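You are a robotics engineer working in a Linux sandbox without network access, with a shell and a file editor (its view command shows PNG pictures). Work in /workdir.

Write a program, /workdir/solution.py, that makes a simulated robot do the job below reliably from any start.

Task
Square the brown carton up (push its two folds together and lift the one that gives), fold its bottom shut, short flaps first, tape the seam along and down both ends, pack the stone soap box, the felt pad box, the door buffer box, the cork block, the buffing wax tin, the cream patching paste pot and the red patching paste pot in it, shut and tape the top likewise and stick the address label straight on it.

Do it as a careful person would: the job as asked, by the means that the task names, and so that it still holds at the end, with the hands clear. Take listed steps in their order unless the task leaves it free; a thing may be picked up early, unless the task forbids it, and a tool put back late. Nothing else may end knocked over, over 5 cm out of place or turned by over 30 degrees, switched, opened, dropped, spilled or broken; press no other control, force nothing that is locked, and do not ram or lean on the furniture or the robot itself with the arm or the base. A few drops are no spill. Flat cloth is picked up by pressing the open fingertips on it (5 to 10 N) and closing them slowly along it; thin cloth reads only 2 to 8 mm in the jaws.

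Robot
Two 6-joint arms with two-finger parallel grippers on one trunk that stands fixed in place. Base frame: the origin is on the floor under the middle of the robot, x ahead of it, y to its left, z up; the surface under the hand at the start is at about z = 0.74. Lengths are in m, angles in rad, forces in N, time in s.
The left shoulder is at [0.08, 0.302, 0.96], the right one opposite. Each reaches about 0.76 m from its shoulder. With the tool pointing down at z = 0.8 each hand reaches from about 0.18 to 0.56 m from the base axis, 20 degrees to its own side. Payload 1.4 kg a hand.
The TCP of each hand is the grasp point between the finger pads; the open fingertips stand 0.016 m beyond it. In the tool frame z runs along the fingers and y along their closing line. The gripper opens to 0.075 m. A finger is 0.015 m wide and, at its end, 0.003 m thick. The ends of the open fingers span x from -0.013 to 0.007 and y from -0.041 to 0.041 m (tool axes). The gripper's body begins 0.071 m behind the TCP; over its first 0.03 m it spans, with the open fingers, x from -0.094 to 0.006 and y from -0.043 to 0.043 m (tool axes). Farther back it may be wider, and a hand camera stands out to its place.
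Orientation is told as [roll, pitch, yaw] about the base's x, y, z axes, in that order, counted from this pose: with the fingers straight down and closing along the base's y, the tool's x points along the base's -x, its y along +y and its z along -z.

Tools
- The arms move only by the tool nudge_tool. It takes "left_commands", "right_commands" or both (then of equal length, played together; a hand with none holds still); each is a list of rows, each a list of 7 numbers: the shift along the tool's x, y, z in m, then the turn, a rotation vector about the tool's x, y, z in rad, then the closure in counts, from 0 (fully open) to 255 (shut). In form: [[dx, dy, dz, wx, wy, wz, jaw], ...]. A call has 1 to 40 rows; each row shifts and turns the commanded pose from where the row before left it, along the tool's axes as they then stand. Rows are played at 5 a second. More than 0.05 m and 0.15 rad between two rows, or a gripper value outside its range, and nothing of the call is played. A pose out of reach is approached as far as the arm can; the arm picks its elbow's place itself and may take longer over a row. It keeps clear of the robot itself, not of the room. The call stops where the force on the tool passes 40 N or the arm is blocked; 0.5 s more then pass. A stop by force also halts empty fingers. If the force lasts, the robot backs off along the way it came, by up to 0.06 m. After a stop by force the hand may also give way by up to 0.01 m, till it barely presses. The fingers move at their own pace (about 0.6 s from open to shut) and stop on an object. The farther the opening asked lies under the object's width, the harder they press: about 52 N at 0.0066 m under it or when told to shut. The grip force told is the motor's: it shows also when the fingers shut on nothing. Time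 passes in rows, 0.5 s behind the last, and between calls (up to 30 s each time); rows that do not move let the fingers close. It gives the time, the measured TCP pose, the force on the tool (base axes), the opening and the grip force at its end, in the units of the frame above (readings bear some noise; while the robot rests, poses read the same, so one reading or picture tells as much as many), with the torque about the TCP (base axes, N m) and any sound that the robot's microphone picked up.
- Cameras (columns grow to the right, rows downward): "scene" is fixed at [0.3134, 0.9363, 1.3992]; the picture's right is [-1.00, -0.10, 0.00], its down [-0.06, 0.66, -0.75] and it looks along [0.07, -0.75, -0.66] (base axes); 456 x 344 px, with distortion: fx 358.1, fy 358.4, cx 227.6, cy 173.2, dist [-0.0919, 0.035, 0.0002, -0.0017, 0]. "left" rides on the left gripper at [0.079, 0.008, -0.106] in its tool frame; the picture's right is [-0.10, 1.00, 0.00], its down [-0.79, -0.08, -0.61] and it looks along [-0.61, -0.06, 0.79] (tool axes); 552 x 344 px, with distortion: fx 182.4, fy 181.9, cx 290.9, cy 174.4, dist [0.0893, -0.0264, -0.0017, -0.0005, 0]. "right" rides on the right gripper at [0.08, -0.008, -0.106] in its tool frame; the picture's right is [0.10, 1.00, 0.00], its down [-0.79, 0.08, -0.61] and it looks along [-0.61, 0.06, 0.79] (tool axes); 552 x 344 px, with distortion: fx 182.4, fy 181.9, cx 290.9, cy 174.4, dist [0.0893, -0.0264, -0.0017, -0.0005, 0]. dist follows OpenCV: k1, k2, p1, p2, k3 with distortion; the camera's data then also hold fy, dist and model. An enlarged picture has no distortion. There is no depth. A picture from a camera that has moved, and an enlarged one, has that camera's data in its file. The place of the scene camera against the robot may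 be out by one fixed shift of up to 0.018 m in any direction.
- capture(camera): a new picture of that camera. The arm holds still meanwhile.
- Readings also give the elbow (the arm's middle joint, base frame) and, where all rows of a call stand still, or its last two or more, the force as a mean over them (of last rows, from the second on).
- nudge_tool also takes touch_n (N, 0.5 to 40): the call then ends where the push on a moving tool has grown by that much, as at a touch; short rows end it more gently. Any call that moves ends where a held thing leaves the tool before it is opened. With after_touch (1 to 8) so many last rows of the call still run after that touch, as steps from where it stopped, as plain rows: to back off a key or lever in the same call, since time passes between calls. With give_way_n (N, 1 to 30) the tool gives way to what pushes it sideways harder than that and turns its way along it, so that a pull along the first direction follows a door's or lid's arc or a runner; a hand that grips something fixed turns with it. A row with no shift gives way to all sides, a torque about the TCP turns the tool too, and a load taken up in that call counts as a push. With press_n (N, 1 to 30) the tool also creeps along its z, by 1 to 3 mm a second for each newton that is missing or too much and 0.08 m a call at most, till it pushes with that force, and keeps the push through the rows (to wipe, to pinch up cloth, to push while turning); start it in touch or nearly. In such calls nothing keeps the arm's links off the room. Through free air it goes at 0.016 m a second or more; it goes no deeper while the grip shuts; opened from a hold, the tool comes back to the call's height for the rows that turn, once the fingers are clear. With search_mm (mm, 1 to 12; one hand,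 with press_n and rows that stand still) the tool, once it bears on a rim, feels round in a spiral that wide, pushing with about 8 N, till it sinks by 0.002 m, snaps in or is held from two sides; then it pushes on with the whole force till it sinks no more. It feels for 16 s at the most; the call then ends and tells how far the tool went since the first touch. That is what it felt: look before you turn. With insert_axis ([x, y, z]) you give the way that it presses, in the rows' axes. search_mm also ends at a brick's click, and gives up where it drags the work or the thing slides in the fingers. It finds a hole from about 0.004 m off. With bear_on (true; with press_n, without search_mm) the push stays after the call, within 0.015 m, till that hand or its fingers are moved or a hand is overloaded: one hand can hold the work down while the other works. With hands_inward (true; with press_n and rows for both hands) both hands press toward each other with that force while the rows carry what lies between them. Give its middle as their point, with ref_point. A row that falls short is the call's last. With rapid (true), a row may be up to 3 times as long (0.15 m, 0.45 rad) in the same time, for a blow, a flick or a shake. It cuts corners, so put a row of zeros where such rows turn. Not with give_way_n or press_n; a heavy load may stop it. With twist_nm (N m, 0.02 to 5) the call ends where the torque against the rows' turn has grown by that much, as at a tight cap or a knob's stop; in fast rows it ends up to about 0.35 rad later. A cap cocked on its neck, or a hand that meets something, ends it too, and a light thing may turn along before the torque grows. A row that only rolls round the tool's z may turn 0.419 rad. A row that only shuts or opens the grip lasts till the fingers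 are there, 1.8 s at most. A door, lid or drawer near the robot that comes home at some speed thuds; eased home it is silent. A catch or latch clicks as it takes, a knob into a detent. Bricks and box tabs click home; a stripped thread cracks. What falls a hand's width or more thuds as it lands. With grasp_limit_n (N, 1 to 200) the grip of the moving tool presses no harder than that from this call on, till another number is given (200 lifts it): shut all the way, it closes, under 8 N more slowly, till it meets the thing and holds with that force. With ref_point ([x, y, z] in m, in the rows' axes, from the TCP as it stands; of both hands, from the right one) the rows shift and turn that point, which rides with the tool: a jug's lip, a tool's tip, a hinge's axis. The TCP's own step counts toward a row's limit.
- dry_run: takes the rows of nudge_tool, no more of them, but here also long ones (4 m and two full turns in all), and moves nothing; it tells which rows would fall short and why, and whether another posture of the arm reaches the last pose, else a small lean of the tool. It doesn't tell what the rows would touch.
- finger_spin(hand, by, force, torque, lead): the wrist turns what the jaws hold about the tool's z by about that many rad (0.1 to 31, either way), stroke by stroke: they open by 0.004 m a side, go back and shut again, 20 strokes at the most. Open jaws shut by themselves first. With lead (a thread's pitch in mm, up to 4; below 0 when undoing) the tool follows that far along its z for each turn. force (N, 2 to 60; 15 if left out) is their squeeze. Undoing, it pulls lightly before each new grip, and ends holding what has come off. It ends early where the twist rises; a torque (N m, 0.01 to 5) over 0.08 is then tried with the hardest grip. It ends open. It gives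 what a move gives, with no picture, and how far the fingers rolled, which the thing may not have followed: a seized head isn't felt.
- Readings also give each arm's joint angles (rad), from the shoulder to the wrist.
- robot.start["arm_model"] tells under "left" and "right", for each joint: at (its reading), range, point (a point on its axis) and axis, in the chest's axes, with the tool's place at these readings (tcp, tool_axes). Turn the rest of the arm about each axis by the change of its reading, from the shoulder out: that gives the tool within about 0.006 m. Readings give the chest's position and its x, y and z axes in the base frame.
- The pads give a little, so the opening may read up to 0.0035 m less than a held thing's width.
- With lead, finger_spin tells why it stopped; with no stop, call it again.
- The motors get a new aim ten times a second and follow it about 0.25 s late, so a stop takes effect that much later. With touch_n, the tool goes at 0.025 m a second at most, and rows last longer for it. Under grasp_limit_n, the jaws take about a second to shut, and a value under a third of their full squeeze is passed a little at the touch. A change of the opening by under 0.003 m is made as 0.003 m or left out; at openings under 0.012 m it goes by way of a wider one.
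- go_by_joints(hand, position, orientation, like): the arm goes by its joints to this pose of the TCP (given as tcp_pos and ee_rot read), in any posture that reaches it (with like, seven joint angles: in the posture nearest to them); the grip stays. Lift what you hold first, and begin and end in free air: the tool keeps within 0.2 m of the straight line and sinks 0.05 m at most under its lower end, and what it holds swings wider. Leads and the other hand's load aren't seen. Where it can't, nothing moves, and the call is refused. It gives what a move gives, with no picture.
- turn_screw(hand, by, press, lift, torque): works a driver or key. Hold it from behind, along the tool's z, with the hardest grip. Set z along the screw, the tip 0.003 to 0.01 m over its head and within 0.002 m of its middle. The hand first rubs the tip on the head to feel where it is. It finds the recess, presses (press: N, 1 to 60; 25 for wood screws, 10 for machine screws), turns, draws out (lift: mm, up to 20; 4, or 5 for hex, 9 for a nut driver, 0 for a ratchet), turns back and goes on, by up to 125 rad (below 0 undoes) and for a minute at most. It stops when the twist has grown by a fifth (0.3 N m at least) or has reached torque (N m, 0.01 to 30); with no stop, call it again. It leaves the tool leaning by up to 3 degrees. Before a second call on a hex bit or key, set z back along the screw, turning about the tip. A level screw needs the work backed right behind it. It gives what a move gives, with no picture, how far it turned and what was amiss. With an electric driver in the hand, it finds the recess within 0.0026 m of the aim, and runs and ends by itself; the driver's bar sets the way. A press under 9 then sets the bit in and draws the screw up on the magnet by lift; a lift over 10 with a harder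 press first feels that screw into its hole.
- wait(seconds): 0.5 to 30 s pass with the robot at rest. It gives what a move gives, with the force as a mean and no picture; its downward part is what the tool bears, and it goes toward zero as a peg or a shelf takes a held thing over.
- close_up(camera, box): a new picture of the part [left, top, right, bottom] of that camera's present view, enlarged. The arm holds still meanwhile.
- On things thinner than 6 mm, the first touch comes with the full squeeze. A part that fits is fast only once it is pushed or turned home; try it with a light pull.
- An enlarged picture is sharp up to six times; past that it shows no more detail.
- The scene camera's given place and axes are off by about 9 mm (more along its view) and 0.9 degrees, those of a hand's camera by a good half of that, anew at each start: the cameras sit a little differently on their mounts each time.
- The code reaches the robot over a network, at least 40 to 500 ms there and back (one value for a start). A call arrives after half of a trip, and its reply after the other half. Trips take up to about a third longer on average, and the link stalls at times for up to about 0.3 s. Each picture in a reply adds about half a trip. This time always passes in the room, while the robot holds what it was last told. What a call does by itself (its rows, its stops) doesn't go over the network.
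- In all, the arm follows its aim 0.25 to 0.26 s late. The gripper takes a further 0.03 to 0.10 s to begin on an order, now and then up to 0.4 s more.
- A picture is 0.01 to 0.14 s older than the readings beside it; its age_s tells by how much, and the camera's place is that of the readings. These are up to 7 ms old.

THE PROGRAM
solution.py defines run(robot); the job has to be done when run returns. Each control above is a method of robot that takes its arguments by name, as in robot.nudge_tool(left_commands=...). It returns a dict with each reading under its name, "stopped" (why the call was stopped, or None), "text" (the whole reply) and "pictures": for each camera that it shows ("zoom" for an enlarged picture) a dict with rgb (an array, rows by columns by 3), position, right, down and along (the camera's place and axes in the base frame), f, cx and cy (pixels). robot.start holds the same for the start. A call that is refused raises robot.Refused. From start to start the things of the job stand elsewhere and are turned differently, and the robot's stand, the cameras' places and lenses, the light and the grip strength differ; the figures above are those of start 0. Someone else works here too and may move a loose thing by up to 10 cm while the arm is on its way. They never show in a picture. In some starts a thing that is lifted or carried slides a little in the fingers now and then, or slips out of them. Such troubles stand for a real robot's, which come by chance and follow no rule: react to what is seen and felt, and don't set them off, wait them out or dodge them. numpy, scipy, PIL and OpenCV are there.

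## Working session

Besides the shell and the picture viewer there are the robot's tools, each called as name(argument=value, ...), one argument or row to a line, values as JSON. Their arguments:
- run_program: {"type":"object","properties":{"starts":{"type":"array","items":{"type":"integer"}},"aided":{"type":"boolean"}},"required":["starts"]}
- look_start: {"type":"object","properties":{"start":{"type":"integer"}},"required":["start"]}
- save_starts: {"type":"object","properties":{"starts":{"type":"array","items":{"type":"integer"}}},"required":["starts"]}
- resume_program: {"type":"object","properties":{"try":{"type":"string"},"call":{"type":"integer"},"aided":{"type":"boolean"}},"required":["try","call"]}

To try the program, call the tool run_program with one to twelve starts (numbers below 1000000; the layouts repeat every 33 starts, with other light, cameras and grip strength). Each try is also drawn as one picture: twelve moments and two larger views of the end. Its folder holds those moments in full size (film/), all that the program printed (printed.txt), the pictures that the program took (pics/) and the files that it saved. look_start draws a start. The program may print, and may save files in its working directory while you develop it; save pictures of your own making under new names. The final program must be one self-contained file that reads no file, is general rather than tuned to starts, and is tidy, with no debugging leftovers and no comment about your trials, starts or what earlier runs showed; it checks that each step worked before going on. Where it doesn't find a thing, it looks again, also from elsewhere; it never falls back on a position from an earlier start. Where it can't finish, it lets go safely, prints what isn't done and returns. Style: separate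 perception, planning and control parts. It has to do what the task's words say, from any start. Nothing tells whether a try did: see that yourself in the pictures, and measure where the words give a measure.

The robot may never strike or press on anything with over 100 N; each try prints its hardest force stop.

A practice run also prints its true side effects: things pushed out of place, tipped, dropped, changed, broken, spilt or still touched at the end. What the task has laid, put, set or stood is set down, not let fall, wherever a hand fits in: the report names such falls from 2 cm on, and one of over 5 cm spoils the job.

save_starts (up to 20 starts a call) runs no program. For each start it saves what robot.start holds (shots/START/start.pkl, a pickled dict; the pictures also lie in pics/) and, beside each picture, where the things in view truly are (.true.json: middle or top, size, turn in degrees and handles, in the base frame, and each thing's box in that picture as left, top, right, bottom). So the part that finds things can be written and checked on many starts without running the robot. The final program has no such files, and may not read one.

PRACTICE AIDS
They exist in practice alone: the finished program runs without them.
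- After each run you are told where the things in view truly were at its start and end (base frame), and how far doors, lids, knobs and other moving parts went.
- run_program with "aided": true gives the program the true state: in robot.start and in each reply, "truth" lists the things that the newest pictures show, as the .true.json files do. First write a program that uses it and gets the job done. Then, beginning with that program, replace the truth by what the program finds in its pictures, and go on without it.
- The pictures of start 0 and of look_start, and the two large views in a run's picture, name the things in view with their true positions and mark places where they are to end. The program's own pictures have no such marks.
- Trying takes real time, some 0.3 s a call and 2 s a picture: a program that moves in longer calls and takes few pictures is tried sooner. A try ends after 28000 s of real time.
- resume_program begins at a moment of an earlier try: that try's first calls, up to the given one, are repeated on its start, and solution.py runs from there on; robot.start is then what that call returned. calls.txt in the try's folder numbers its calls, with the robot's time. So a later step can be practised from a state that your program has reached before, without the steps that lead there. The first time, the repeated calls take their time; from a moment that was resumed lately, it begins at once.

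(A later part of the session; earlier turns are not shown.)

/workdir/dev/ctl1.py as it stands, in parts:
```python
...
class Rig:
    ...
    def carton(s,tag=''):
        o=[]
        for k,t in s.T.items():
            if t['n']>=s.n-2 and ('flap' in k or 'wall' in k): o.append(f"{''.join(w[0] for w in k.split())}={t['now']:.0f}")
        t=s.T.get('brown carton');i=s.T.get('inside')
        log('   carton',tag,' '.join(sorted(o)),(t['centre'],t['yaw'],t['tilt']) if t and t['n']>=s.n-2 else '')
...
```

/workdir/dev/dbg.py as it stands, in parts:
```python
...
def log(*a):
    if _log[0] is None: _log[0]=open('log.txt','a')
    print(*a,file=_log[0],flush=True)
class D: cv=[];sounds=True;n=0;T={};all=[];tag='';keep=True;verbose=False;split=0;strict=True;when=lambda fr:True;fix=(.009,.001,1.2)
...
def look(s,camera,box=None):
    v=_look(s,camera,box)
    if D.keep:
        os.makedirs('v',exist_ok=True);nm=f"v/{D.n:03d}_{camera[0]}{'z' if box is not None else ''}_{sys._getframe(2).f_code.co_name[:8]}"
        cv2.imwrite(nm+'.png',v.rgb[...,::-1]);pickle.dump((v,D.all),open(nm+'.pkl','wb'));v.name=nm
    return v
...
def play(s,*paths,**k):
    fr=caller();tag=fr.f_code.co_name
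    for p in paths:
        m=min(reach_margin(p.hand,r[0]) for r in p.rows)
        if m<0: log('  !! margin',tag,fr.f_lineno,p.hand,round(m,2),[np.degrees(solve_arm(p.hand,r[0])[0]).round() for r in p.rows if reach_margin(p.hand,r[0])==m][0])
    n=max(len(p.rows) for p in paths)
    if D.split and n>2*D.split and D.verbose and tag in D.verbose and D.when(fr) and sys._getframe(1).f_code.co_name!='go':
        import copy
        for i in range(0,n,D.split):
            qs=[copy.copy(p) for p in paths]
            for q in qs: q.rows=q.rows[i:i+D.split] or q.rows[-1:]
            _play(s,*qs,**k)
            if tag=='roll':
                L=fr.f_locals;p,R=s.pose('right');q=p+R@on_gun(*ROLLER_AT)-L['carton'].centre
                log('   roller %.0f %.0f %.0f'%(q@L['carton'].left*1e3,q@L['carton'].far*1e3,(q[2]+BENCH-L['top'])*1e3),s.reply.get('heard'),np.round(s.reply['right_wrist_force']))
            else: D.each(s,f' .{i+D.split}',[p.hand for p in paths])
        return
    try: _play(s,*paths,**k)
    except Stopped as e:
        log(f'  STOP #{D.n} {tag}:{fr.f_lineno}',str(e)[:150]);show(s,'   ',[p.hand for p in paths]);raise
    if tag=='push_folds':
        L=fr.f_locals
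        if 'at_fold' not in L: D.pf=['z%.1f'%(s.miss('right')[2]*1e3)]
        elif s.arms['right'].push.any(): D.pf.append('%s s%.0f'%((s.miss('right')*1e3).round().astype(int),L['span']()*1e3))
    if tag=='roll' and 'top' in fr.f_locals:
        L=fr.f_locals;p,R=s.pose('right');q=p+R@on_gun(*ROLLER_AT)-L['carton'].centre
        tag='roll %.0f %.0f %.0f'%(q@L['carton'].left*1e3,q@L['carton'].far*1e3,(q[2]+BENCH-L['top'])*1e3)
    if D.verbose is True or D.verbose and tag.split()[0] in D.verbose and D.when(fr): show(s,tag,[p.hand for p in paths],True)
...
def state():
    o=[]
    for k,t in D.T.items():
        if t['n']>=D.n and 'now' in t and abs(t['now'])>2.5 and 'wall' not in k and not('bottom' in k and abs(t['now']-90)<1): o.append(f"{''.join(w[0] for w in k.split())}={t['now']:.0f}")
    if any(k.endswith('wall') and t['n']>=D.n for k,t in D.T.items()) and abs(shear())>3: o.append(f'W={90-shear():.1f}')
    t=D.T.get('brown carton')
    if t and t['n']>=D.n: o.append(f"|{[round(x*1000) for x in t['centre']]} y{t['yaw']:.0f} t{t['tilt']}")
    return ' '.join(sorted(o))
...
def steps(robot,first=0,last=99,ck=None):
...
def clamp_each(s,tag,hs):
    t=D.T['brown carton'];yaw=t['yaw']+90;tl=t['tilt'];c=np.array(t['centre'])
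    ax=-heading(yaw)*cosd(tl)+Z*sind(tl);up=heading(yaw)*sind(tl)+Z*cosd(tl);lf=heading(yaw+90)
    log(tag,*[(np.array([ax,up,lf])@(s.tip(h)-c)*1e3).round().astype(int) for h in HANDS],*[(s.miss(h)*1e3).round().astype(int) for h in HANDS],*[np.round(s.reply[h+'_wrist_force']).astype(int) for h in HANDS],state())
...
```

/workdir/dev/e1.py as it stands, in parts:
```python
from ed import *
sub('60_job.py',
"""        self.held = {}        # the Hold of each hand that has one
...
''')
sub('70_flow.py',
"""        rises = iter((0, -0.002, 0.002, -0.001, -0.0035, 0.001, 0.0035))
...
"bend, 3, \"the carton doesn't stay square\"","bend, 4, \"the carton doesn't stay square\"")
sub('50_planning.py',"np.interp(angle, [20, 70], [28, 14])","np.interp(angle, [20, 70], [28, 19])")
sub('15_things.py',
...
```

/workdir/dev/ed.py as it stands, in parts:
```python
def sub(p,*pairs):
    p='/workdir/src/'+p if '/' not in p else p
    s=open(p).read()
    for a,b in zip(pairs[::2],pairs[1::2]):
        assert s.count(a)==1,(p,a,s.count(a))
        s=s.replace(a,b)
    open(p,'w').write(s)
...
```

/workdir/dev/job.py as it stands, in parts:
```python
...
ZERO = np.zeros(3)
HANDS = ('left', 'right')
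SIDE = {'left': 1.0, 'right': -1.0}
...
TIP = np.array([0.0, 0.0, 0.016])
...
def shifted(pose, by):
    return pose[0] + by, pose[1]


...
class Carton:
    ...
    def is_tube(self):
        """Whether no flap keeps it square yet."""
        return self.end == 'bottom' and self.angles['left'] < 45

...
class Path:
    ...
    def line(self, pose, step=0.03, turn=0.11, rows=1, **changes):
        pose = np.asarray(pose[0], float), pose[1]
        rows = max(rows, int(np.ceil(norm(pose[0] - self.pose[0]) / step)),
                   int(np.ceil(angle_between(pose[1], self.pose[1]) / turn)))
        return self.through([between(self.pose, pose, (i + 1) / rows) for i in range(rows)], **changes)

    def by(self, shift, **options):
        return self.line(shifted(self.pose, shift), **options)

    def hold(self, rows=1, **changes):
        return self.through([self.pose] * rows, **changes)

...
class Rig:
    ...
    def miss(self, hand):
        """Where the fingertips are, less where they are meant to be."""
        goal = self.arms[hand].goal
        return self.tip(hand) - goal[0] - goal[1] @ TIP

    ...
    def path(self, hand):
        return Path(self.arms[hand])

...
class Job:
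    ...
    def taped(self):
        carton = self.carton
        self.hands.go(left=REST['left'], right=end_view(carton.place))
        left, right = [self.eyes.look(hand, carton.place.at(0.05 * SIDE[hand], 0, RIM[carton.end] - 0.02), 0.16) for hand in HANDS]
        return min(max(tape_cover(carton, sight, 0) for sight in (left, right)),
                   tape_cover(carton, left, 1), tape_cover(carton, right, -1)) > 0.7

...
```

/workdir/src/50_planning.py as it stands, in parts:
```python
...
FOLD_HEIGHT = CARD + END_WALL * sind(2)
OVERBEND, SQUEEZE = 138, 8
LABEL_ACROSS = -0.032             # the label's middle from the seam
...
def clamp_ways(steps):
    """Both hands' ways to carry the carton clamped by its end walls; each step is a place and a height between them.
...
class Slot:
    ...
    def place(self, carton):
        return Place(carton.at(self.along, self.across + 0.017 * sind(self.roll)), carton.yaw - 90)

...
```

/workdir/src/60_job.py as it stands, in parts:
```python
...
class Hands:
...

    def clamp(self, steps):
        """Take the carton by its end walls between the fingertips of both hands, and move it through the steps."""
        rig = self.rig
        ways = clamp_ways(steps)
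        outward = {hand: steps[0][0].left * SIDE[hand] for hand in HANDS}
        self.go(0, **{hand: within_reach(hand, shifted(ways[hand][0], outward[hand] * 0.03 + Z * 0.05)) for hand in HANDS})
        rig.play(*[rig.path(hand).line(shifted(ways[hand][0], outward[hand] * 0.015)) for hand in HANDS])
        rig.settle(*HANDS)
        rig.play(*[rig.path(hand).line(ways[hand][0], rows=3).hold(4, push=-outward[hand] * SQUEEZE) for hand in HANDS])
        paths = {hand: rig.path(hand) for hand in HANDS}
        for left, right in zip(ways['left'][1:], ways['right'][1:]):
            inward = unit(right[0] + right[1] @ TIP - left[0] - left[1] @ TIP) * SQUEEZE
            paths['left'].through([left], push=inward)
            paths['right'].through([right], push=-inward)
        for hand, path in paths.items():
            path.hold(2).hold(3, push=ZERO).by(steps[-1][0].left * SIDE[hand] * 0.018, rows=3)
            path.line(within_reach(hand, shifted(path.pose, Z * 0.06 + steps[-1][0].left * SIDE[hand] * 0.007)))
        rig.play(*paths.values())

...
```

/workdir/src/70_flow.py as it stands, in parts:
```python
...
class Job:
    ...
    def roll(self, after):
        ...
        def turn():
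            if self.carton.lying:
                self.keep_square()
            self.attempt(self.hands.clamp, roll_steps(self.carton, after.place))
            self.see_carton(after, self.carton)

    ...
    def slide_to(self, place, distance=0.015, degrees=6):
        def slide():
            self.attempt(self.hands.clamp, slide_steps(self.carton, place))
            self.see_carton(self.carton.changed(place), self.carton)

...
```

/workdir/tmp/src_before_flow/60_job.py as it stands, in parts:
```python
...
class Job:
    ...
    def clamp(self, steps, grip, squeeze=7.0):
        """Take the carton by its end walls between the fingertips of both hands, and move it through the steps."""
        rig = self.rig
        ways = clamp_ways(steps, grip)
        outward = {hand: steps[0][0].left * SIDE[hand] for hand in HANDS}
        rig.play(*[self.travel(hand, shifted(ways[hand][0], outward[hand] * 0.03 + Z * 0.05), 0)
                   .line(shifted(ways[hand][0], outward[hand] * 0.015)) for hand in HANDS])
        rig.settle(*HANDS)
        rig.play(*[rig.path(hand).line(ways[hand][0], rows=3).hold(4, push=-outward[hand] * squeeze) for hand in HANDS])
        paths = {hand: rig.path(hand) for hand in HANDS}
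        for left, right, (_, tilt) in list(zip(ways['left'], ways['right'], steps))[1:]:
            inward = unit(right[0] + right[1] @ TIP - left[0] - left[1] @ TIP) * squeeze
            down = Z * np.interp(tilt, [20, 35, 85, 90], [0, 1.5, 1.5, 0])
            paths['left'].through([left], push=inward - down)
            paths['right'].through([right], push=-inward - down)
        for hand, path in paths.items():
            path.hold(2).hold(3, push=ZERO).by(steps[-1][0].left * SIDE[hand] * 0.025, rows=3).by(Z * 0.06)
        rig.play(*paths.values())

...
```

```bash
cd /workdir; cat runs/113_start79/log.txt
```

```text
F 5 dz 0 [np.float64(4.4), np.float64(1.9)]
  sq [ 36  71 117] [  32   73 -110] [-4 -4 -2] [4 5 4] [ 0  6 -3] [-4 -7  0] |[452, 44, 742] y-88 t0
  up [ 40  75 118] [  35   77 -110] [-1 -5 -2] [-1  3 -4] [ 1  4 -4] [ 1 -4 -4] |[386, 41, 835] y-90 t48
   |[450, 43, 742] y-88 t0
F 4 dz 0 [np.float64(1.8)]
  sq [ 31  72 118] [  30   74 -111] [ 2 -3  1] [2 4 3] [-4  4  0] [-6 -6  2] |[450, 43, 742] y-88 t0
  up [ 37  77 118] [  32   79 -111] [ 0 -4 -2] [ 0  3 -4] [-1  3 -4] [ 0 -2 -4] |[378, 40, 838] y-89 t51
   |[442, 46, 742] y-88 t0
F 6 dz 0 [np.float64(0.3)]
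  sq [ 29  73 115] [  33   73 -112] [ 2 -5  2] [2 5 3] [-4  6 -1] [-4 -7  1] |[442, 46, 742] y-87 t0
  up [ 34  78 115] [  34   77 -113] [ 1 -5 -1] [ 0  4 -1] [-1  5 -4] [-1 -5 -4] |[369, 42, 842] y-88 t53
   |[430, 46, 742] y-87 t0
F 8 dz 0 [np.float64(2.9), np.float64(2.4), np.float64(-0.2)]
  sq [ 34  74 113] [  33   74 -113] [-1 -5  1] [3 6 6] [-5  9 -1] [-5 -9  2] |[432, 47, 742] y-86 t0
  up [ 38  76 114] [  36   79 -113] [-2 -5 -1] [ 1  5 -1] [-2  7 -4] [ 1 -6 -4] |[363, 41, 837] y-87 t49
   |[429, 44, 742] y-85 t0
F 5 dz 0.008 [np.float64(0.9), np.float64(6.3)]
  sq [ 32  69 115] [  33   75 -112] [ 3 -5  2] [2 4 1] [-3  5  1] [-4 -6  1] |[431, 44, 742] y-85 t0
  up [ 37  74 117] [  33   80 -112] [ 0 -5 -2] [-1  3 -1] [-1  4 -4] [ 1 -4 -4] |[357, 37, 840] y-87 t52
   |[422, 44, 742] y-85 t0
F 5 dz -0.008 [np.float64(2.4), np.float64(-8.3)]
  sq [ 34  77 109] [  29   69 -119] [ 3 -5  1] [3 5 3] [-5  5  0] [-5 -6  1] W=85.1 |[423, 48, 742] y-86 t0
  up [ 33  74 106] [  31   75 -122] [ 1 -5 -3] [-2  4 -3] [-1  4 -5] [-1 -4 -4] W=79.7 |[402, 50, 834] y-86 t14
   W=80.4 |[419, 52, 742] y-86 t0
```

```bash
cd /workdir; grep -n "class Carton" -A75 src/1[05]_*.py | cut -d- -f3- | head -100; grep -n "def fit_carton" -A48 src/40_eyes.py
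```

```text
src/15_things.py:82:class Carton:
    """The squared carton. Its open end is up or, while it lies, toward the robot.

    end is 'bottom' or 'top': which that end is. Its flaps' angles are counted inward from straight."""

    def __init__(self, place, end, lying, **angles):
        self.place, self.end, self.lying = place, end, lying
        self.angles = {'shear': 0.0, 'left': 0.0, 'right': 0.0, 'far': 0.0, 'near': 0.0, **angles}

    def changed(self, place=None, **angles):
        return Carton(place or self.place, self.end, self.lying, **{**self.angles, **angles})

    def is_tube(self):
        """Whether no flap keeps it square yet."""
        return self.end == 'bottom' and self.angles['left'] < 45

    def is_shut(self):
        return self.angles['far'] == self.angles['near'] == 90

    def encloses(self, place):
        return Block(self.place, HALF_LENGTH, HALF_WIDTH, BENCH).level_distances(place.centre) < 0

    def block(self):
        if self.lying:
            shear = abs(self.angles['shear'])
            return Block(self.place, HALF_LENGTH + 0.005 + HALF_WIDTH * sind(shear), WALL / 2 + FLAP,
                         BENCH + 2 * HALF_WIDTH * cosd(shear) + CARD)
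        flaps = [self.angles[name] for name in SHORT_FLAPS + LONG_FLAPS]
        return Block(self.place, HALF_LENGTH + 0.004 + FLAP * sind(max(0, -min(flaps))), HALF_WIDTH + 0.004,
                     RIM[self.end] + CARD + FLAP * max(0, *cosd(flaps)))

    def panels(self):
        """Each wall and flap: its name, its corners (far, left, z), and which of its edges show."""
        left = HALF_LENGTH + 0.001
        far, skew = HALF_WIDTH * cosd(self.angles['shear']) + 0.001, HALF_WIDTH * sind(self.angles['shear'])
        ring = np.array([(far, left + skew, 0), (far, skew - left, 0), (-far, -left - skew, 0), (-far, left - skew, 0)])
        rim, panels = RIM[self.end], []
        for i, name in enumerate(('far', 'right', 'near', 'left')):
            a, b, angle = ring[i], ring[(i + 1) % 4], self.angles[name]
            hinge, bent = Z * (rim - SHORT_DROP * (i % 2) * (not self.is_shut())), abs(angle) > 15
            flap = FLAP * (Z * cosd(angle) + unit(cross(b - a, Z)) * sind(angle))
            panels.append(('wall', [a + Z * BENCH, b + Z * BENCH, b + hinge, a + hinge], (0, 1, 2, 3) if bent else (0, 1, 3)))
            panels.append((name, [a + hinge, b + hinge, b + hinge + flap, a + hinge + flap], () if self.is_shut() else (1, 2, 3)))
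        if self.lying:
            panels = [(name, [(rim - WALL / 2 - z, y, BENCH + far + 0.001 + x) for x, y, z in corners], edges)
                      for name, corners, edges in panels]
        elif self.end == 'top':
            panels.append(('floor', ring + Z * (BENCH + 0.004), ()))
        return panels


class Good:
    """One of the things to pack. Its place's heading is along its length."""

    def __init__(self, name, colour, length, width, height):
        self.name, self.colour, self.round = name, colour, length == width
        self.length, self.width, self.height = length, width, height

    def __str__(self):
        return self.name

    def block(self, place):
        return Block(place, self.width / 2, self.length / 2, BENCH + self.height, self.round * self.width / 2)

    def outline(self, place, z):
        turns = np.arange(0, 360, 15) if self.round else (45, 135, 225, 315)
        size = 0.5 if self.round else 0.5 ** 0.5
        return np.array([place.at(size * self.width * sind(turn), size * self.length * cosd(turn), z) for turn in turns])


SOAP, FELT, BUFFERS, CORK, TIN, CREAM_POT, RED_POT = GOODS = [
    Good('stone soap box', 'blue', 0.075, 0.048, 0.028), Good('felt pad box', 'green', 0.062, 0.045, 0.032),
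    Good('door buffer box', 'white', 0.055, 0.04, 0.025), Good('cork block', 'cork', 0.07, 0.045, 0.026),
    Good('buffing wax tin', 'yellow', 0.054, 0.054, 0.03), Good('cream patching paste pot', 'cream', 0.046, 0.046, 0.04),
    Good('red patching paste pot', 'clay', 0.046, 0.046, 0.04)]
TRUNK = Block(Place(ZERO, 0), 0.42, 0.15, 0.9)
381:def fit_carton(carton, sights, reach, swing, flaps):
382-    """The carton as these pictures show it, and how well it fits. flaps gives the range of those whose angle isn't known."""
383-    def placed(trials, reach, swing):
384-        fits = [(trial, fit(carton_shape(trial), sights, trial.place, reach, swing)) for trial in trials]
385-        trial, found = max(fits, key=lambda pair: pair[1].score)
386-        return trial.changed(found.place), found
387-
388-    def flap_score(name, angle):
389-        return Match(carton_shape(carton.changed(**{name: angle}), name), sights, carton.place).best(0, 0, 0.003).score
390-
391-    tube = carton.is_tube()
392-    least = -80 if carton.lying and reach > 0.1 else -32
393-    carton, found = placed([carton.changed(shear=shear) for shear in (range(least, 17, 8) if tube else [0])], reach, swing)
394-    for _ in range(2):
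395-        for name, (low, high) in flaps.items():
396-            carton = carton.changed(**{name: max(np.arange(low, high + 1, 2), key=lambda angle: flap_score(name, angle))})
397-        carton, found = placed([carton.changed(shear=carton.angles['shear'] + more) for more in ((0, -2, 2) if tube else [0])], 0.008, 3)
398-    return carton, found
399-
400-
401-def find_bench(sights):
402-    marks = (0.22, 0.45), (0.22, 0.25), (0.22, -0.35), (0.45, 0.65), (0.45, -0.65)
403-    place = fit(bench_shape(), [sight for mark in marks for sight in clearest(sights, at_height(mark, BENCH), 2)],
404-                Place((0.26, 0), 0), 0.13, 4).place
405-    return Bench(place.centre, place.yaw)
406-
407-
408-def find_board(sights):
409-    ahead = [sight for sight in sights if sight.view.axes[0, 2] > 0.55 and sight.view.position[2] > 0.98]
410-    found = fit(board_shape(), ahead, Place((0.72, 0.03), 0), 0.3, 20)
411-    return Board(found.place) if found.edges > 0.4 else None
412-
413-
414-def in_slot(good, place, floor, sight):
415-    """Whether a picture into the carton shows a good standing on a floor of that height, at about this place."""
416-    return fit(FIGURES[good].shape, [sight.raised(BENCH - floor)], place, 0.025, min(FIGURES[good].swing, 20)).beats(0.4)
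417-
418-
419-def tape_cover(carton, sight, side):
420-    """The part that is taped of the seam (side 0), or of the strip down the left (1) or the right end (-1).
421-
422-    The tape is redder than the card beside it, whatever the light."""
423-    top = RIM[carton.end] + CARD
424-    if side:
425-        line = [(side * (HALF_LENGTH + CARD), top - down) for down in np.linspace(0.012, 0.036, 7)]
426-    else:
427-        line = [(left, top) for left in np.linspace(-0.1, 0.1, 21)]
428-    points = np.array([[carton.place.at(left, far, z) for far in (-0.055, -0.008, 0.008, 0.055)] for left, z in line])
429-    depth = sight.view.sample(points, sight.colours()[..., 1])
```

```bash
cd /workdir; grep -h "see<" runs/1[01]*/log.txt runs/09*/log.txt | grep "bottom  " | grep -v "n9[0-9]\|n8[0-9]" | cut -c1-170 | tail -60
```

```text
#158 t=314 see<slide_to bottom  (439,-33,55.9) l90 r94 0.60/e0.51/v0.89 0.32/e0.26/v0.83 err(4,0,0.4) lbf=93 rbf=94 |[393, -95, 866] y-34 t90
#173 t=339 see<fold bottom  (439,-37,55.9) l90 r94 f52 n50 0.66/e0.57/v0.90 err(6,1,0.4) bbf=52 fbf=52 lbf=93 rbf=94 |[392, -96, 866] y-34 t90
#110 t=199 see<roll bottom  (417,-6,14.4) s2 0.68/e0.59/v0.85 0.22/e0.18/v0.87 err(0,4,-0.3) |[346, -24, 866] y-76 t90
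#128 t=248 see<fold bottom  (420,-6,14.1) l92 r92 0.74/e0.59/v0.90 err(-1,1,0.0) lbf=93 rbf=92 |[347, -26, 866] y-76 t90
#137 t=269 see<slide_to bottom  (431,-26,51.0) l92 r92 0.64/e0.57/v0.90 0.31/e0.25/v0.84 err(-4,-2,0.1) lbf=93 rbf=92 |[384, -90, 866] y-39 t90
#146 t=289 see<slide_to bottom  (431,-26,48.7) l92 r92 0.61/e0.56/v0.91 0.61/e0.56/v0.91 err(-3,-2,0.4) lbf=93 rbf=92 |[381, -88, 866] y-41 t90
#161 t=315 see<fold bottom  (430,-32,51.0) l92 r92 f52 n50 0.68/e0.61/v0.92 err(-2,-0,1.1) bbf=52 fbf=52 lbf=93 rbf=92 |[384, -94, 866] y-38 t90
#119 t=250 see<roll bottom  (415,-4,14.4) s2 0.69/e0.56/v0.86 0.24/e0.21/v0.89 err(-1,4,-0.1) |[345, -23, 866] y-76 t90
#136 t=303 see<fold bottom  (417,-4,14.0) l90 r90 0.75/e0.56/v0.91 err(-1,2,0.3) lbf=94 rbf=92 |[345, -23, 866] y-76 t90
#145 t=325 see<slide_to bottom  (438,-30,52.8) l90 r90 0.60/e0.52/v0.93 0.31/e0.25/v0.86 err(4,0,-0.5) lbf=94 rbf=92 |[388, -88, 866] y-38 t90
#160 t=355 see<fold bottom  (441,-38,55.1) l90 r90 f52 n50 0.65/e0.56/v0.92 err(7,2,0.2) bbf=52 fbf=52 lbf=93 rbf=92 |[393, -95, 866] y-35 t90
#115 t=245 see<turn bottom  (418,-2,12.0) s4 0.75/e0.59/v0.84 0.29/e0.20/v0.88 err(-0,2,0.3) |[345, -18, 866] y-78 t90
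#133 t=298 see<bend bottom  (421,-2,12.1) l92 r92 0.80/e0.57/v0.87 err(-0,-2,0.2) lbf=94 rbf=94 |[345, -19, 866] y-78 t90
#142 t=320 see<slide bottom  (447,-35,53.1) l92 r92 0.62/e0.53/v0.90 0.32/e0.25/v0.83 err(3,-2,0.2) lbf=94 rbf=94 |[398, -96, 866] y-37 t90
#159 t=349 see<bend bottom  (431,-60,55.7) l92 r92 f34 n50 0.59/e0.51/v0.88 err(7,-2,0.6) bbf=31 fbf=49 lbf=93 rbf=93 |[381, -121, 866] y-34 t90
#168 t=370 see<slide bottom  (443,-26,52.2) l92 r92 f34 n50 0.61/e0.54/v0.86 0.60/e0.54/v0.86 err(-0,-5,1.2) bbf=31 fbf=49 lbf=93 rbf=93 |[394, -91, 866] y-37 t90
#181 t=396 see<bend bottom  (412,-70,55.7) l92 r92 f34 n56 0.61/e0.51/v0.86 err(2,-5,0.6) bbf=31 fbf=53 lbf=93 rbf=93 |[364, -136, 866] y-34 t90
#190 t=418 see<slide bottom  (443,-29,52.0) l92 r92 f34 n56 0.58/e0.52/v0.86 0.58/e0.53/v0.86 err(-2,-4,0.3) bbf=31 fbf=53 lbf=93 rbf=93 |[395, -93, 866] y-38 t90
#203 t=443 see<bend bottom  (412,-73,54.5) l92 r92 f34 n56 0.59/e0.50/v0.85 err(3,-6,0.9) bbf=31 fbf=53 lbf=93 rbf=93 |[364, -139, 866] y-35 t90
#94 t=194 see<turn bottom  (411,-2,12.8) s4 0.71/e0.58/v0.84 0.24/e0.21/v0.88 err(-6,3,0.3) |[341, -25, 866] y-77 t90
#111 t=245 see<bend bottom  (414,-6,12.4) l90 r92 0.76/e0.55/v0.88 err(-2,1,0.8) lbf=93 rbf=94 |[341, -25, 866] y-77 t90
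#120 t=266 see<slide bottom  (443,-27,53.9) l90 r92 0.64/e0.54/v0.91 0.31/e0.24/v0.85 err(-2,-3,1.3) lbf=93 rbf=94 |[399, -94, 866] y-35 t90
#135 t=294 see<bend bottom  (446,-28,55.2) l90 r92 f72 n50 0.59/e0.51/v0.92 err(-3,-4,0.9) bbf=52 fbf=52 lbf=93 rbf=94 |[403, -96, 866] y-34 t90
#112 t=214 see<turn bottom  (414,-4,13.5) s4 0.82/e0.61/v0.85 0.28/e0.20/v0.90 err(-3,4,0.1) W=93.6 |[344, -24, 866] y-76 t90
#129 t=262 see<bend bottom  (417,-4,13.7) l90 r92 0.81/e0.57/v0.88 err(-2,0,-0.1) lbf=93 rbf=94 |[343, -24, 866] y-76 t90
#137 t=282 see<slide bottom  (445,-28,53.2) l90 r92 0.67/e0.57/v0.91 0.32/e0.25/v0.81 err(-1,-2,0.4) lbf=93 rbf=94 |[399, -91, 866] y-36 t90
#151 t=307 see<bend bottom  (450,-32,57.3) l90 r92 f76 n50 0.65/e0.60/v0.88 err(1,-1,0.3) bbf=52 fbf=52 lbf=93 rbf=94 |[408, -97, 866] y-32 t90
#145 t=280 see<turn bottom  (412,-5,13.8) s4 0.85/e0.61/v0.85 0.40/e0.27/v0.91 err(-1,2,0.6) |[341, -25, 866] y-76 t90
#162 t=330 see<bend bottom  (414,-8,13.8) l92 r92 0.85/e0.60/v0.89 err(1,1,0.6) lbf=94 rbf=94 |[341, -26, 866] y-76 t90
#170 t=350 see<slide bottom  (443,-26,53.5) l92 r92 0.75/e0.57/v0.89 0.44/e0.24/v0.84 err(-2,-4,0.9) lbf=93 rbf=94 |[398, -92, 866] y-36 t90
#185 t=377 see<bend bottom  (451,-36,57.9) l92 r92 f52 n50 0.72/e0.58/v0.90 err(6,-1,0.5) bbf=52 fbf=52 lbf=93 rbf=94 |[405, -98, 866] y-32 t90
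#133 t=294 see<bend bottom  (421,-3,12.2) l92 r94 0.81/e0.58/v0.88 err(0,-1,0.2) lbf=94 rbf=94 |[345, -19, 866] y-78 t90
#142 t=317 see<slide bottom  (447,-33,52.0) l92 r94 0.64/e0.53/v0.91 0.32/e0.23/v0.83 err(-0,-3,0.4) lbf=94 rbf=94 |[398, -96, 866] y-38 t90
#169 t=351 see<bend bottom  (411,-84,63.4) l92 r94 f30 n52 0.34/e0.29/v0.88 0.64/e0.52/v0.84 err(8,0,-0.1) bbf=28 fbf=53 lbf=94 rbf=94 |[370, -149, 866] y-27 t90
#178 t=375 see<slide bottom  (456,-87,48.4) l92 r94 f30 n52 0.45/e0.39/v0.86 0.69/e0.60/v0.84 err(-1,-2,1.0) bbf=28 fbf=53 lbf=93 rbf=94 |[406, -147, 866] y-41 t90
#187 t=397 see<slide bottom  (480,-27,36.9) l92 r94 f30 n52 0.62/e0.54/v0.81 0.62/e0.54/v0.81 err(-1,-2,0.4) fbf=48 lbf=93 rbf=95 |[418, -76, 866] y-53 t90
#196 t=418 see<slide bottom  (446,-31,52.9) l92 r94 f30 n52 0.57/e0.50/v0.87 0.57/e0.50/v0.87 err(0,-5,0.4) bbf=28 fbf=48 lbf=93 rbf=94 |[397, -96, 866] y-37 t90
#215 t=446 see<bend bottom  (416,-72,55.8) l92 r94 f34 n56 0.60/e0.50/v0.86 err(3,-5,0.5) bbf=30 fbf=53 lbf=93 rbf=94 |[368, -138, 866] y-34 t90
#224 t=469 see<slide bottom  (442,-27,51.8) l92 r94 f34 n56 0.59/e0.53/v0.87 0.59/e0.53/v0.87 err(-1,-4,0.6) bbf=30 fbf=53 lbf=93 rbf=94 |[393, -92, 866] y-38 t90
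#243 t=496 see<bend bottom  (410,-70,55.2) l92 r94 f34 n56 0.60/e0.52/v0.86 err(2,-5,1.1) bbf=30 fbf=53 lbf=93 rbf=94 |[362, -136, 866] y-34 t90
#133 t=294 see<bend bottom  (421,-4,11.9) l92 r94 0.81/e0.58/v0.88 err(0,-1,-0.6) lbf=94 rbf=94 |[345, -18, 866] y-79 t90
#142 t=317 see<slide bottom  (445,-31,52.7) l92 r94 0.64/e0.55/v0.90 0.32/e0.24/v0.83 err(-0,-4,0.6) lbf=94 rbf=94 |[397, -95, 866] y-37 t90
#165 t=349 see<bend bottom  (446,-29,55.4) l92 r94 f56 n54 0.65/e0.55/v0.90 err(2,-4,0.9) bbf=53 fbf=52 lbf=94 rbf=94 |[399, -95, 866] y-34 t90
#157 t=346 see<bend bottom  (450,-24,56.2) l92 r94 f26 n54 0.60/e0.54/v0.88 err(2,-3,1.2) bbf=22 fbf=52 lbf=93 rbf=94 |[405, -90, 866] y-33 t90
#189 t=385 see<bend bottom  (442,-48,58.1) l92 r94 f36 n54 0.68/e0.56/v0.71 err(7,1,-0.7) bbf=33 fbf=53 lbf=94 rbf=94 |[395, -107, 866] y-33 t90
#157 t=346 see<bend bottom  (451,-24,56.3) l92 r94 f26 n54 0.61/e0.55/v0.88 err(3,-5,1.0) bbf=22 fbf=52 lbf=93 rbf=94 |[405, -91, 866] y-33 t90
#199 t=393 see<bend bottom  (464,-13,57.7) l92 r94 f30 n52 0.61/e0.54/v0.86 err(2,-4,0.7) bbf=27 fbf=50 lbf=93 rbf=94 |[420, -80, 866] y-32 t90
#208 t=415 see<slide bottom  (456,-40,63.1) l92 r94 f30 n52 0.62/e0.52/v0.83 0.62/e0.52/v0.83 err(2,-5,1.2) bbf=27 fbf=50 lbf=93 rbf=94 |[418, -113, 866] y-26 t90
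#113 t=222 see<turn bottom  (417,-3,13.4)  0.77/e0.58/v0.85 0.27/e0.20/v0.88 err(-4,3,0.3) |[346, -24, 866] y-76 t90
#130 t=272 see<bend bottom  (421,-4,13.4) l90 r90 0.79/e0.56/v0.89 err(-2,-0,0.3) lbf=93 rbf=92 |[346, -24, 866] y-76 t90
#138 t=292 see<slide bottom  (445,-30,50.8) l90 r90 0.60/e0.52/v0.91 0.33/e0.24/v0.83 err(1,-1,-0.1) lbf=92 rbf=92 |[394, -89, 866] y-39 t90
#154 t=319 see<bend bottom  (445,-32,54.6) l90 r90 f74 n54 0.58/e0.54/v0.90 err(0,-3,1.1) bbf=52 fbf=52 lbf=92 rbf=92 |[401, -97, 866] y-34 t90
#111 t=245 see<turn bottom  (412,-4,14.2) s2 0.78/e0.59/v0.84 0.28/e0.19/v0.87 err(0,4,0.5) |[342, -23, 866] y-75 t90
#128 t=298 see<bend bottom  (414,-4,14.1) l90 r90 0.82/e0.58/v0.89 err(1,2,0.7) lbf=94 rbf=92 |[342, -23, 866] y-75 t90
#136 t=320 see<slide bottom  (449,-29,49.7) l90 r90 0.66/e0.58/v0.92 0.31/e0.25/v0.84 err(-1,-2,0.0) lbf=94 rbf=92 |[400, -89, 866] y-40 t90
#153 t=352 see<bend bottom  (453,-32,54.5) l90 r90 f54 n50 0.62/e0.55/v0.90 err(6,0,-0.7) bbf=53 fbf=52 lbf=94 rbf=92 |[404, -90, 866] y-36 t90
#125 t=263 see<turn bottom  (408,-7,14.1) s4 0.72/e0.55/v0.88 0.29/e0.19/v0.94 err(-2,4,0.2) |[338, -26, 866] y-76 t90
#142 t=314 see<bend bottom  (410,-7,14.2) l90 r92 0.79/e0.55/v0.93 err(-0,1,0.1) lbf=93 rbf=92 |[337, -26, 866] y-76 t90
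#151 t=336 see<slide bottom  (437,-29,50.1) l90 r92 0.73/e0.58/v0.90 0.37/e0.24/v0.86 err(-2,-1,0.2) lbf=93 |[389, -90, 866] y-40 t90
#167 t=366 see<bend bottom  (434,-27,52.4) l90 r92 f52 n50 0.68/e0.55/v0.89 err(-0,-1,0.9) bbf=52 fbf=52 lbf=93 |[388, -90, 866] y-37 t90
```

```bash
cd /workdir/dev; cat ed.py | head -20; PYTHONPATH=. python3 - <<'E'
from ed import *
sub('60_job.py','''    def clamp(self, steps):
        """Take the carton by its end walls between the fingertips of both hands, and move it through the steps."""
        rig = self.rig
        ways = clamp_ways(steps)
        outward = {hand: steps[0][0].left * SIDE[hand] for hand in HANDS}
''','''    def clamp(self, carton, steps):
        """Take the carton by its end walls between the fingertips of both hands, and move it through the steps.

        An open tube shears unless it is squeezed lightly, by fingertips that are just opposite each other."""
        rig = self.rig
        ways = clamp_ways(steps)
        outward = {hand: carton.place.left * SIDE[hand] for hand in HANDS}
        squeeze, across = TUBE_SQUEEZE if carton.is_tube() else SQUEEZE, Z if carton.lying else carton.place.far
''','''        rig.play(*[rig.path(hand).line(ways[hand][0], rows=3).hold(4, push=-outward[hand] * SQUEEZE) for hand in HANDS])
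''','''        allowance = 0.0
        for tries_left in (2, 1, 0):
            first = {hand: shifted(ways[hand][0], across * allowance * SIDE[hand]) for hand in HANDS}
            rig.play(*[rig.path(hand).line(first[hand], rows=3).hold(4, push=-outward[hand] * squeeze) for hand in HANDS])
            uneven = (rig.miss('right') - rig.miss('left')) @ across - 2 * allowance + 0.0006 * (carton.angles['shear'] - 3)
            if abs(uneven) < 0.0025 or not tries_left or not carton.is_tube():
                break
            allowance += uneven / 2
            rig.play(*[rig.path(hand).hold(2, push=ZERO).by(outward[hand] * 0.015, rows=3) for hand in HANDS])
''','''left[1] @ TIP) * SQUEEZE''','''left[1] @ TIP) * squeeze''')
sub('50_planning.py','OVERBEND, SQUEEZE = 138, 8','OVERBEND, SQUEEZE, TUBE_SQUEEZE = 138, 8, 5')
sub('70_flow.py','self.hands.clamp, roll_steps','self.hands.clamp, self.carton, roll_steps','self.hands.clamp, slide_steps','self.hands.clamp, self.carton, slide_steps')
s=open('dbg.py').read()
s=s.replace("    if tag=='roll' and 'top' in fr.f_locals:","""    if tag=='clamp' and 'first' in fr.f_locals and s.arms['left'].push.any() and fr.f_locals['carton'].is_tube():
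        L=fr.f_locals;log(f'#{D.n} squeeze %.1f'%(((s.miss('right')-s.miss('left'))@L['across']-2*L['allowance'])*1e3),state().split('|')[0])
    if tag=='roll' and 'top' in fr.f_locals:""")
open('dbg.py','w').write(s)
E
grep -n "clamp" dryall.py | head; python3 build.py; cd ..; cat > solution.py <<'E'
import sys; sys.path.insert(0,'/workdir/dev')
from dbg import *
def run(robot):
    D.verbose=('clamp',);D.split=8;D.keep=False
    def each(s,tag,hs):
        s.look('scene');clamp_each(s,f'#{D.n}'+tag,hs)
    D.each=each;D.when=lambda fr:'paths' in fr.f_locals
    steps(robot,3,3,'111_start79/ck_02.pkl')
E
```

```text
def sub(p,*pairs):
    p='/workdir/src/'+p if '/' not in p else p
    s=open(p).read()
    for a,b in zip(pairs[::2],pairs[1::2]):
        assert s.count(a)==1,(p,a,s.count(a))
        s=s.replace(a,b)
    open(p,'w').write(s)
def cut(p,a,b,new=''):
    p='/workdir/src/'+p;s=open(p).read();i=s.index(a);k=s.index(b,i) if b else len(s);open(p,'w').write(s[:i]+new+s[k:])
```

resume_program(
  try="111_start79",
  call=107,
  aided=true,
)

```text
start 79: the program ran to its end; ended at 257 s after 22 calls; force stops 0; side effects: none; picture: runs/114_start79/film.png
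truly, at the start (base frame, m): brown carton middle [0.379, 0.023, 0.742], turned -77.0 degrees; stone soap box middle [0.4, 0.335, 0.754], turned 87.0 degrees; brown carton inside top [0.336, 0.013, 0.818], turned -77.0 degrees; felt pad box middle [0.522, 0.237, 0.756], turned -8.0 degrees; door buffer box middle [0.687, 0.338, 0.752], turned 34.0 degrees; cork block middle [0.588, 0.138, 0.753], turned -144.0 degrees; buffing wax tin middle [0.298, 0.325, 0.755], turned -119.0 degrees; patching paste pot middle [0.542, 0.393, 0.76], turned 79.0 degrees; patching paste pot middle [0.386, 0.423, 0.76], turned -157.0 degrees; address label middle [0.383, -0.507, 0.815], turned -63.0 degrees; brown carton front bottom flap middle [0.292, 0.003, 0.742], turned to 0.0 degrees (shut 90.0, open 0.0); brown carton left bottom flap middle [0.288, 0.038, 0.748], turned to 0.0 degrees (shut 90.0, open 0.0); brown carton back bottom flap middle [0.326, -0.143, 0.751], turned to 0.0 degrees (shut 90.0, open 0.0); brown carton left wall middle [0.371, 0.057, 0.748], turned to 2.0 degrees (shut 90.0, open 0.0); brown carton back wall middle [0.413, -0.123, 0.751], turned to 178.0 degrees (shut 90.0, open 0.0); brown carton front top flap middle [0.466, 0.043, 0.742], turned to 0.0 degrees (shut 90.0, open 0.0)
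truly, at the end (base frame, m): brown carton middle [0.325, -0.024, 0.866], turned -69.0 degrees; stone soap box middle [0.4, 0.335, 0.754], turned 87.0 degrees; brown carton inside top [0.397, 0.003, 0.911], turned -69.0 degrees; felt pad box middle [0.469, 0.412, 0.756], turned -20.0 degrees; door buffer box middle [0.687, 0.338, 0.752], turned 34.0 degrees; cork block middle [0.406, 0.491, 0.753], turned -130.0 degrees; buffing wax tin middle [0.298, 0.325, 0.755], turned -119.0 degrees; patching paste pot middle [0.542, 0.393, 0.76], turned 79.0 degrees; patching paste pot middle [0.386, 0.423, 0.76], turned -157.0 degrees; address label middle [0.383, -0.507, 0.815], turned -63.0 degrees; brown carton left bottom flap middle [0.358, 0.103, 0.951], turned to 0.0 degrees (shut 90.0, open 0.0); brown carton right bottom flap middle [0.439, -0.105, 0.951], turned to 0.0 degrees (shut 90.0, open 0.0); brown carton front bottom flap middle [0.326, -0.024, 0.955], turned to 0.5 degrees (shut 90.0, open 0.0); brown carton left wall middle [0.358, 0.103, 0.866], turned to 86.3 degrees (shut 90.0, open 0.0); brown carton right wall middle [0.439, -0.105, 0.866], turned to 86.3 degrees (shut 90.0, open 0.0); brown carton back bottom flap middle [0.472, 0.022, 0.955], turned to 0.0 degrees (shut 90.0, open 0.0)
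truly, parts that move: brown carton front bottom flap turns from 90 (shut) to 0 (open) degrees: 0 at the start, 0 to 0.5 on the way, 0.5 at the end; brown carton left bottom flap turns from 90 (shut) to 0 (open) degrees: 0 at the start, 0 to 0 on the way, 0 at the end; brown carton back bottom flap turns from 90 (shut) to 0 (open) degrees: 0 at the start, 0 to 0 on the way, 0 at the end; brown carton left wall turns from 90 (shut) to 0 (open) degrees: 2 at the start, 2 to 92.4 on the way, 86.3 at the end; brown carton back wall turns from 90 (shut) to 0 (open) degrees: 178 at the start, 87.6 to 178 on the way, 87.6 at the end; brown carton front top flap turns from 90 (shut) to 0 (open) degrees: 0 at the start, 0 to 0 on the way, 0 at the end; brown carton right bottom flap turns from 90 (shut) to 0 (open) degrees: -0 at the start, -0 to -0 on the way, 0 at the end; brown carton right wall turns from 90 (shut) to 0 (open) degrees: 92.4 at the start, 86.3 to 92.4 on the way, 86.3 at the end
```

```bash
cd /workdir; cat runs/114_start79/log.txt; grep -n "heard\|cover\|see<lay" runs/111_start8[03]/log.txt | cut -c1-170; ls runs/111_start80/v | grep taped; ls runs/111_start83/v | grep taped
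```

```text
#112 squeeze 6.9 
#114 squeeze 2.6 
#116 .8 [ 39  74 118] [  34   80 -110] [-3 -4 -2] [3 4 2] [ 0  5 -4] [ 1 -4 -4] |[419, 41, 792] y-90 t23
#118 .16 [ 40  76 120] [  44   82 -108] [-3 -5 -3] [1 3 2] [ 0  5 -4] [-1 -4 -5] |[352, 38, 876] y-90 t72
#120 .24 [ 41  78 119] [  48   81 -109] [-2 -6  0] [-3  3  6] [5 4 0] [-7 -4 -3] |[335, -26, 915] y-77 t101
#122 .32 [ 46  78 112] [  40   81 -116] [ 1 -8 15] [1 1 9] [-4  6  7] [ 1 -5  3] |[339, -22, 886] y-76 t98
#124 .40 [ 62 118 134] [  70   99 -139] [ 0 -3  2] [ 4  3 10] [ 0 -1 -3] [ 1  1 -1] W=86.3 |[319, -34, 866] y-71 t90
#126 .48 [102 120 139] [ 108   94 -143] [ 1 -2  2] [0 1 9] [ 0 -2 -3] [-6  0 -3] W=86.3 |[319, -34, 866] y-71 t90
#129 t=256 see<turn bottom  (388,-14,18.0) s-2 0.75/e0.59/v0.84 0.34/e0.27/v0.90 err(4,5,1.3) W=86.3 |[319, -34, 866] y-71 t90
CKPT 03 call 129 t 256.1
runs/111_start80/log.txt:30:    #208 heard snap
runs/111_start80/log.txt:31:#216 t=513 see<lay_tape bottom  (448,-34,50.6) l90 r92 f90 n90 0.64/e0.54/v0.97 0.52/e0.43/v0.90 err(3,2,1.3) lbf=94 rbf=93 |[400, -91, 866] y
runs/111_start80/log.txt:32:#219 cover [0.0, 1.0, 1.0, 1.0]
runs/111_start80/log.txt:81:    #439 heard rip, snap, rip
runs/111_start80/log.txt:82:    #441 heard snap
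runs/111_start80/log.txt:83:#450 t=1038 see<lay_tape top  (441,-38,45.1) l90 r90 f90 n90 0.73/e0.61/v1.00 0.54/e0.44/v0.98 err(5,3,-0.2) btf=90 ftf=90 ltf=91 rtf=90 |[494
runs/111_start80/log.txt:84:#453 cover [1.0, 1.0, 1.0, 1.0]
runs/111_start83/log.txt:33:    #220 heard snap
runs/111_start83/log.txt:34:#229 t=467 see<lay_tape bottom  (444,-30,51.4) l92 r94 f90 n90 0.68/e0.60/v0.97 0.56/e0.48/v0.90 err(-2,1,0.8) lbf=94 rbf=94 |[399, -91, 866] 
runs/111_start83/log.txt:35:#232 cover [0.0, 1.0, 1.0, 1.0]
runs/111_start83/log.txt:84:    #434 heard snap, rip
runs/111_start83/log.txt:85:    #442 heard rip, snap, rip
runs/111_start83/log.txt:86:    #444 heard snap
runs/111_start83/log.txt:87:#452 t=928 see<lay_tape top  (446,-35,45.4) l90 r90 f90 n90 0.77/e0.66/v1.00 0.57/e0.48/v0.98 err(4,3,0.8) btf=90 ftf=90 ltf=91 rtf=90 |[498, 
runs/111_start83/log.txt:88:#455 cover [1.0, 1.0, 1.0, 1.0]
218_lz_taped.pkl
218_lz_taped.png
219_rz_taped.pkl
219_rz_taped.png
452_lz_taped.pkl
452_lz_taped.png
453_rz_taped.pkl
453_rz_taped.png
231_lz_taped.pkl
231_lz_taped.png
232_rz_taped.pkl
232_rz_taped.png
454_lz_taped.pkl
454_lz_taped.png
455_rz_taped.pkl
455_rz_taped.png
```

```bash
cd /workdir; python3 - <<'E'
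import cv2,numpy as np,glob
rows=[]
for r in ('111_start80','111_start83'):
    f=sorted(glob.glob(f'runs/{r}/v/4*taped.png'))
    rows.append(np.hstack([cv2.resize(cv2.imread(x),None,fx=1.3,fy=1.3,interpolation=cv2.INTER_CUBIC) for x in f]))
cv2.imwrite('tmp/m.png',np.vstack(rows))
E
sed -n 428,446p runs/111_start83/calls.txt; grep -h "heard" runs/0[89]*/log.txt runs/1*/log.txt | cut -d' ' -f6- | sort | uniq -c
```

```text
428 864.1 s nudge_tool
429 866.7 s nudge_tool
430 867.9 s nudge_tool
431 868.9 s nudge_tool
432 871.5 s nudge_tool
433 873.5 s nudge_tool
434 875.9 s nudge_tool
435 878.3 s nudge_tool
436 881.1 s nudge_tool
437 886.9 s nudge_tool
438 895.1 s nudge_tool
439 896.5 s nudge_tool
440 899.7 s nudge_tool
441 900.9 s nudge_tool
442 902.8 s nudge_tool
443 904.2 s nudge_tool
444 909.4 s nudge_tool
445 911.6 s nudge_tool
446 917.0 s nudge_tool
     33 heard rip
      4 heard rip, rip
      1 heard rip, rip, rip, rip
      3 heard rip, rip, rip, rip, rip
      2 heard rip, rip, rip, rip, rip, rip
      1 heard rip, snap
     10 heard rip, snap, rip
     38 heard snap
      5 heard snap, rip
      1 heard thud
```

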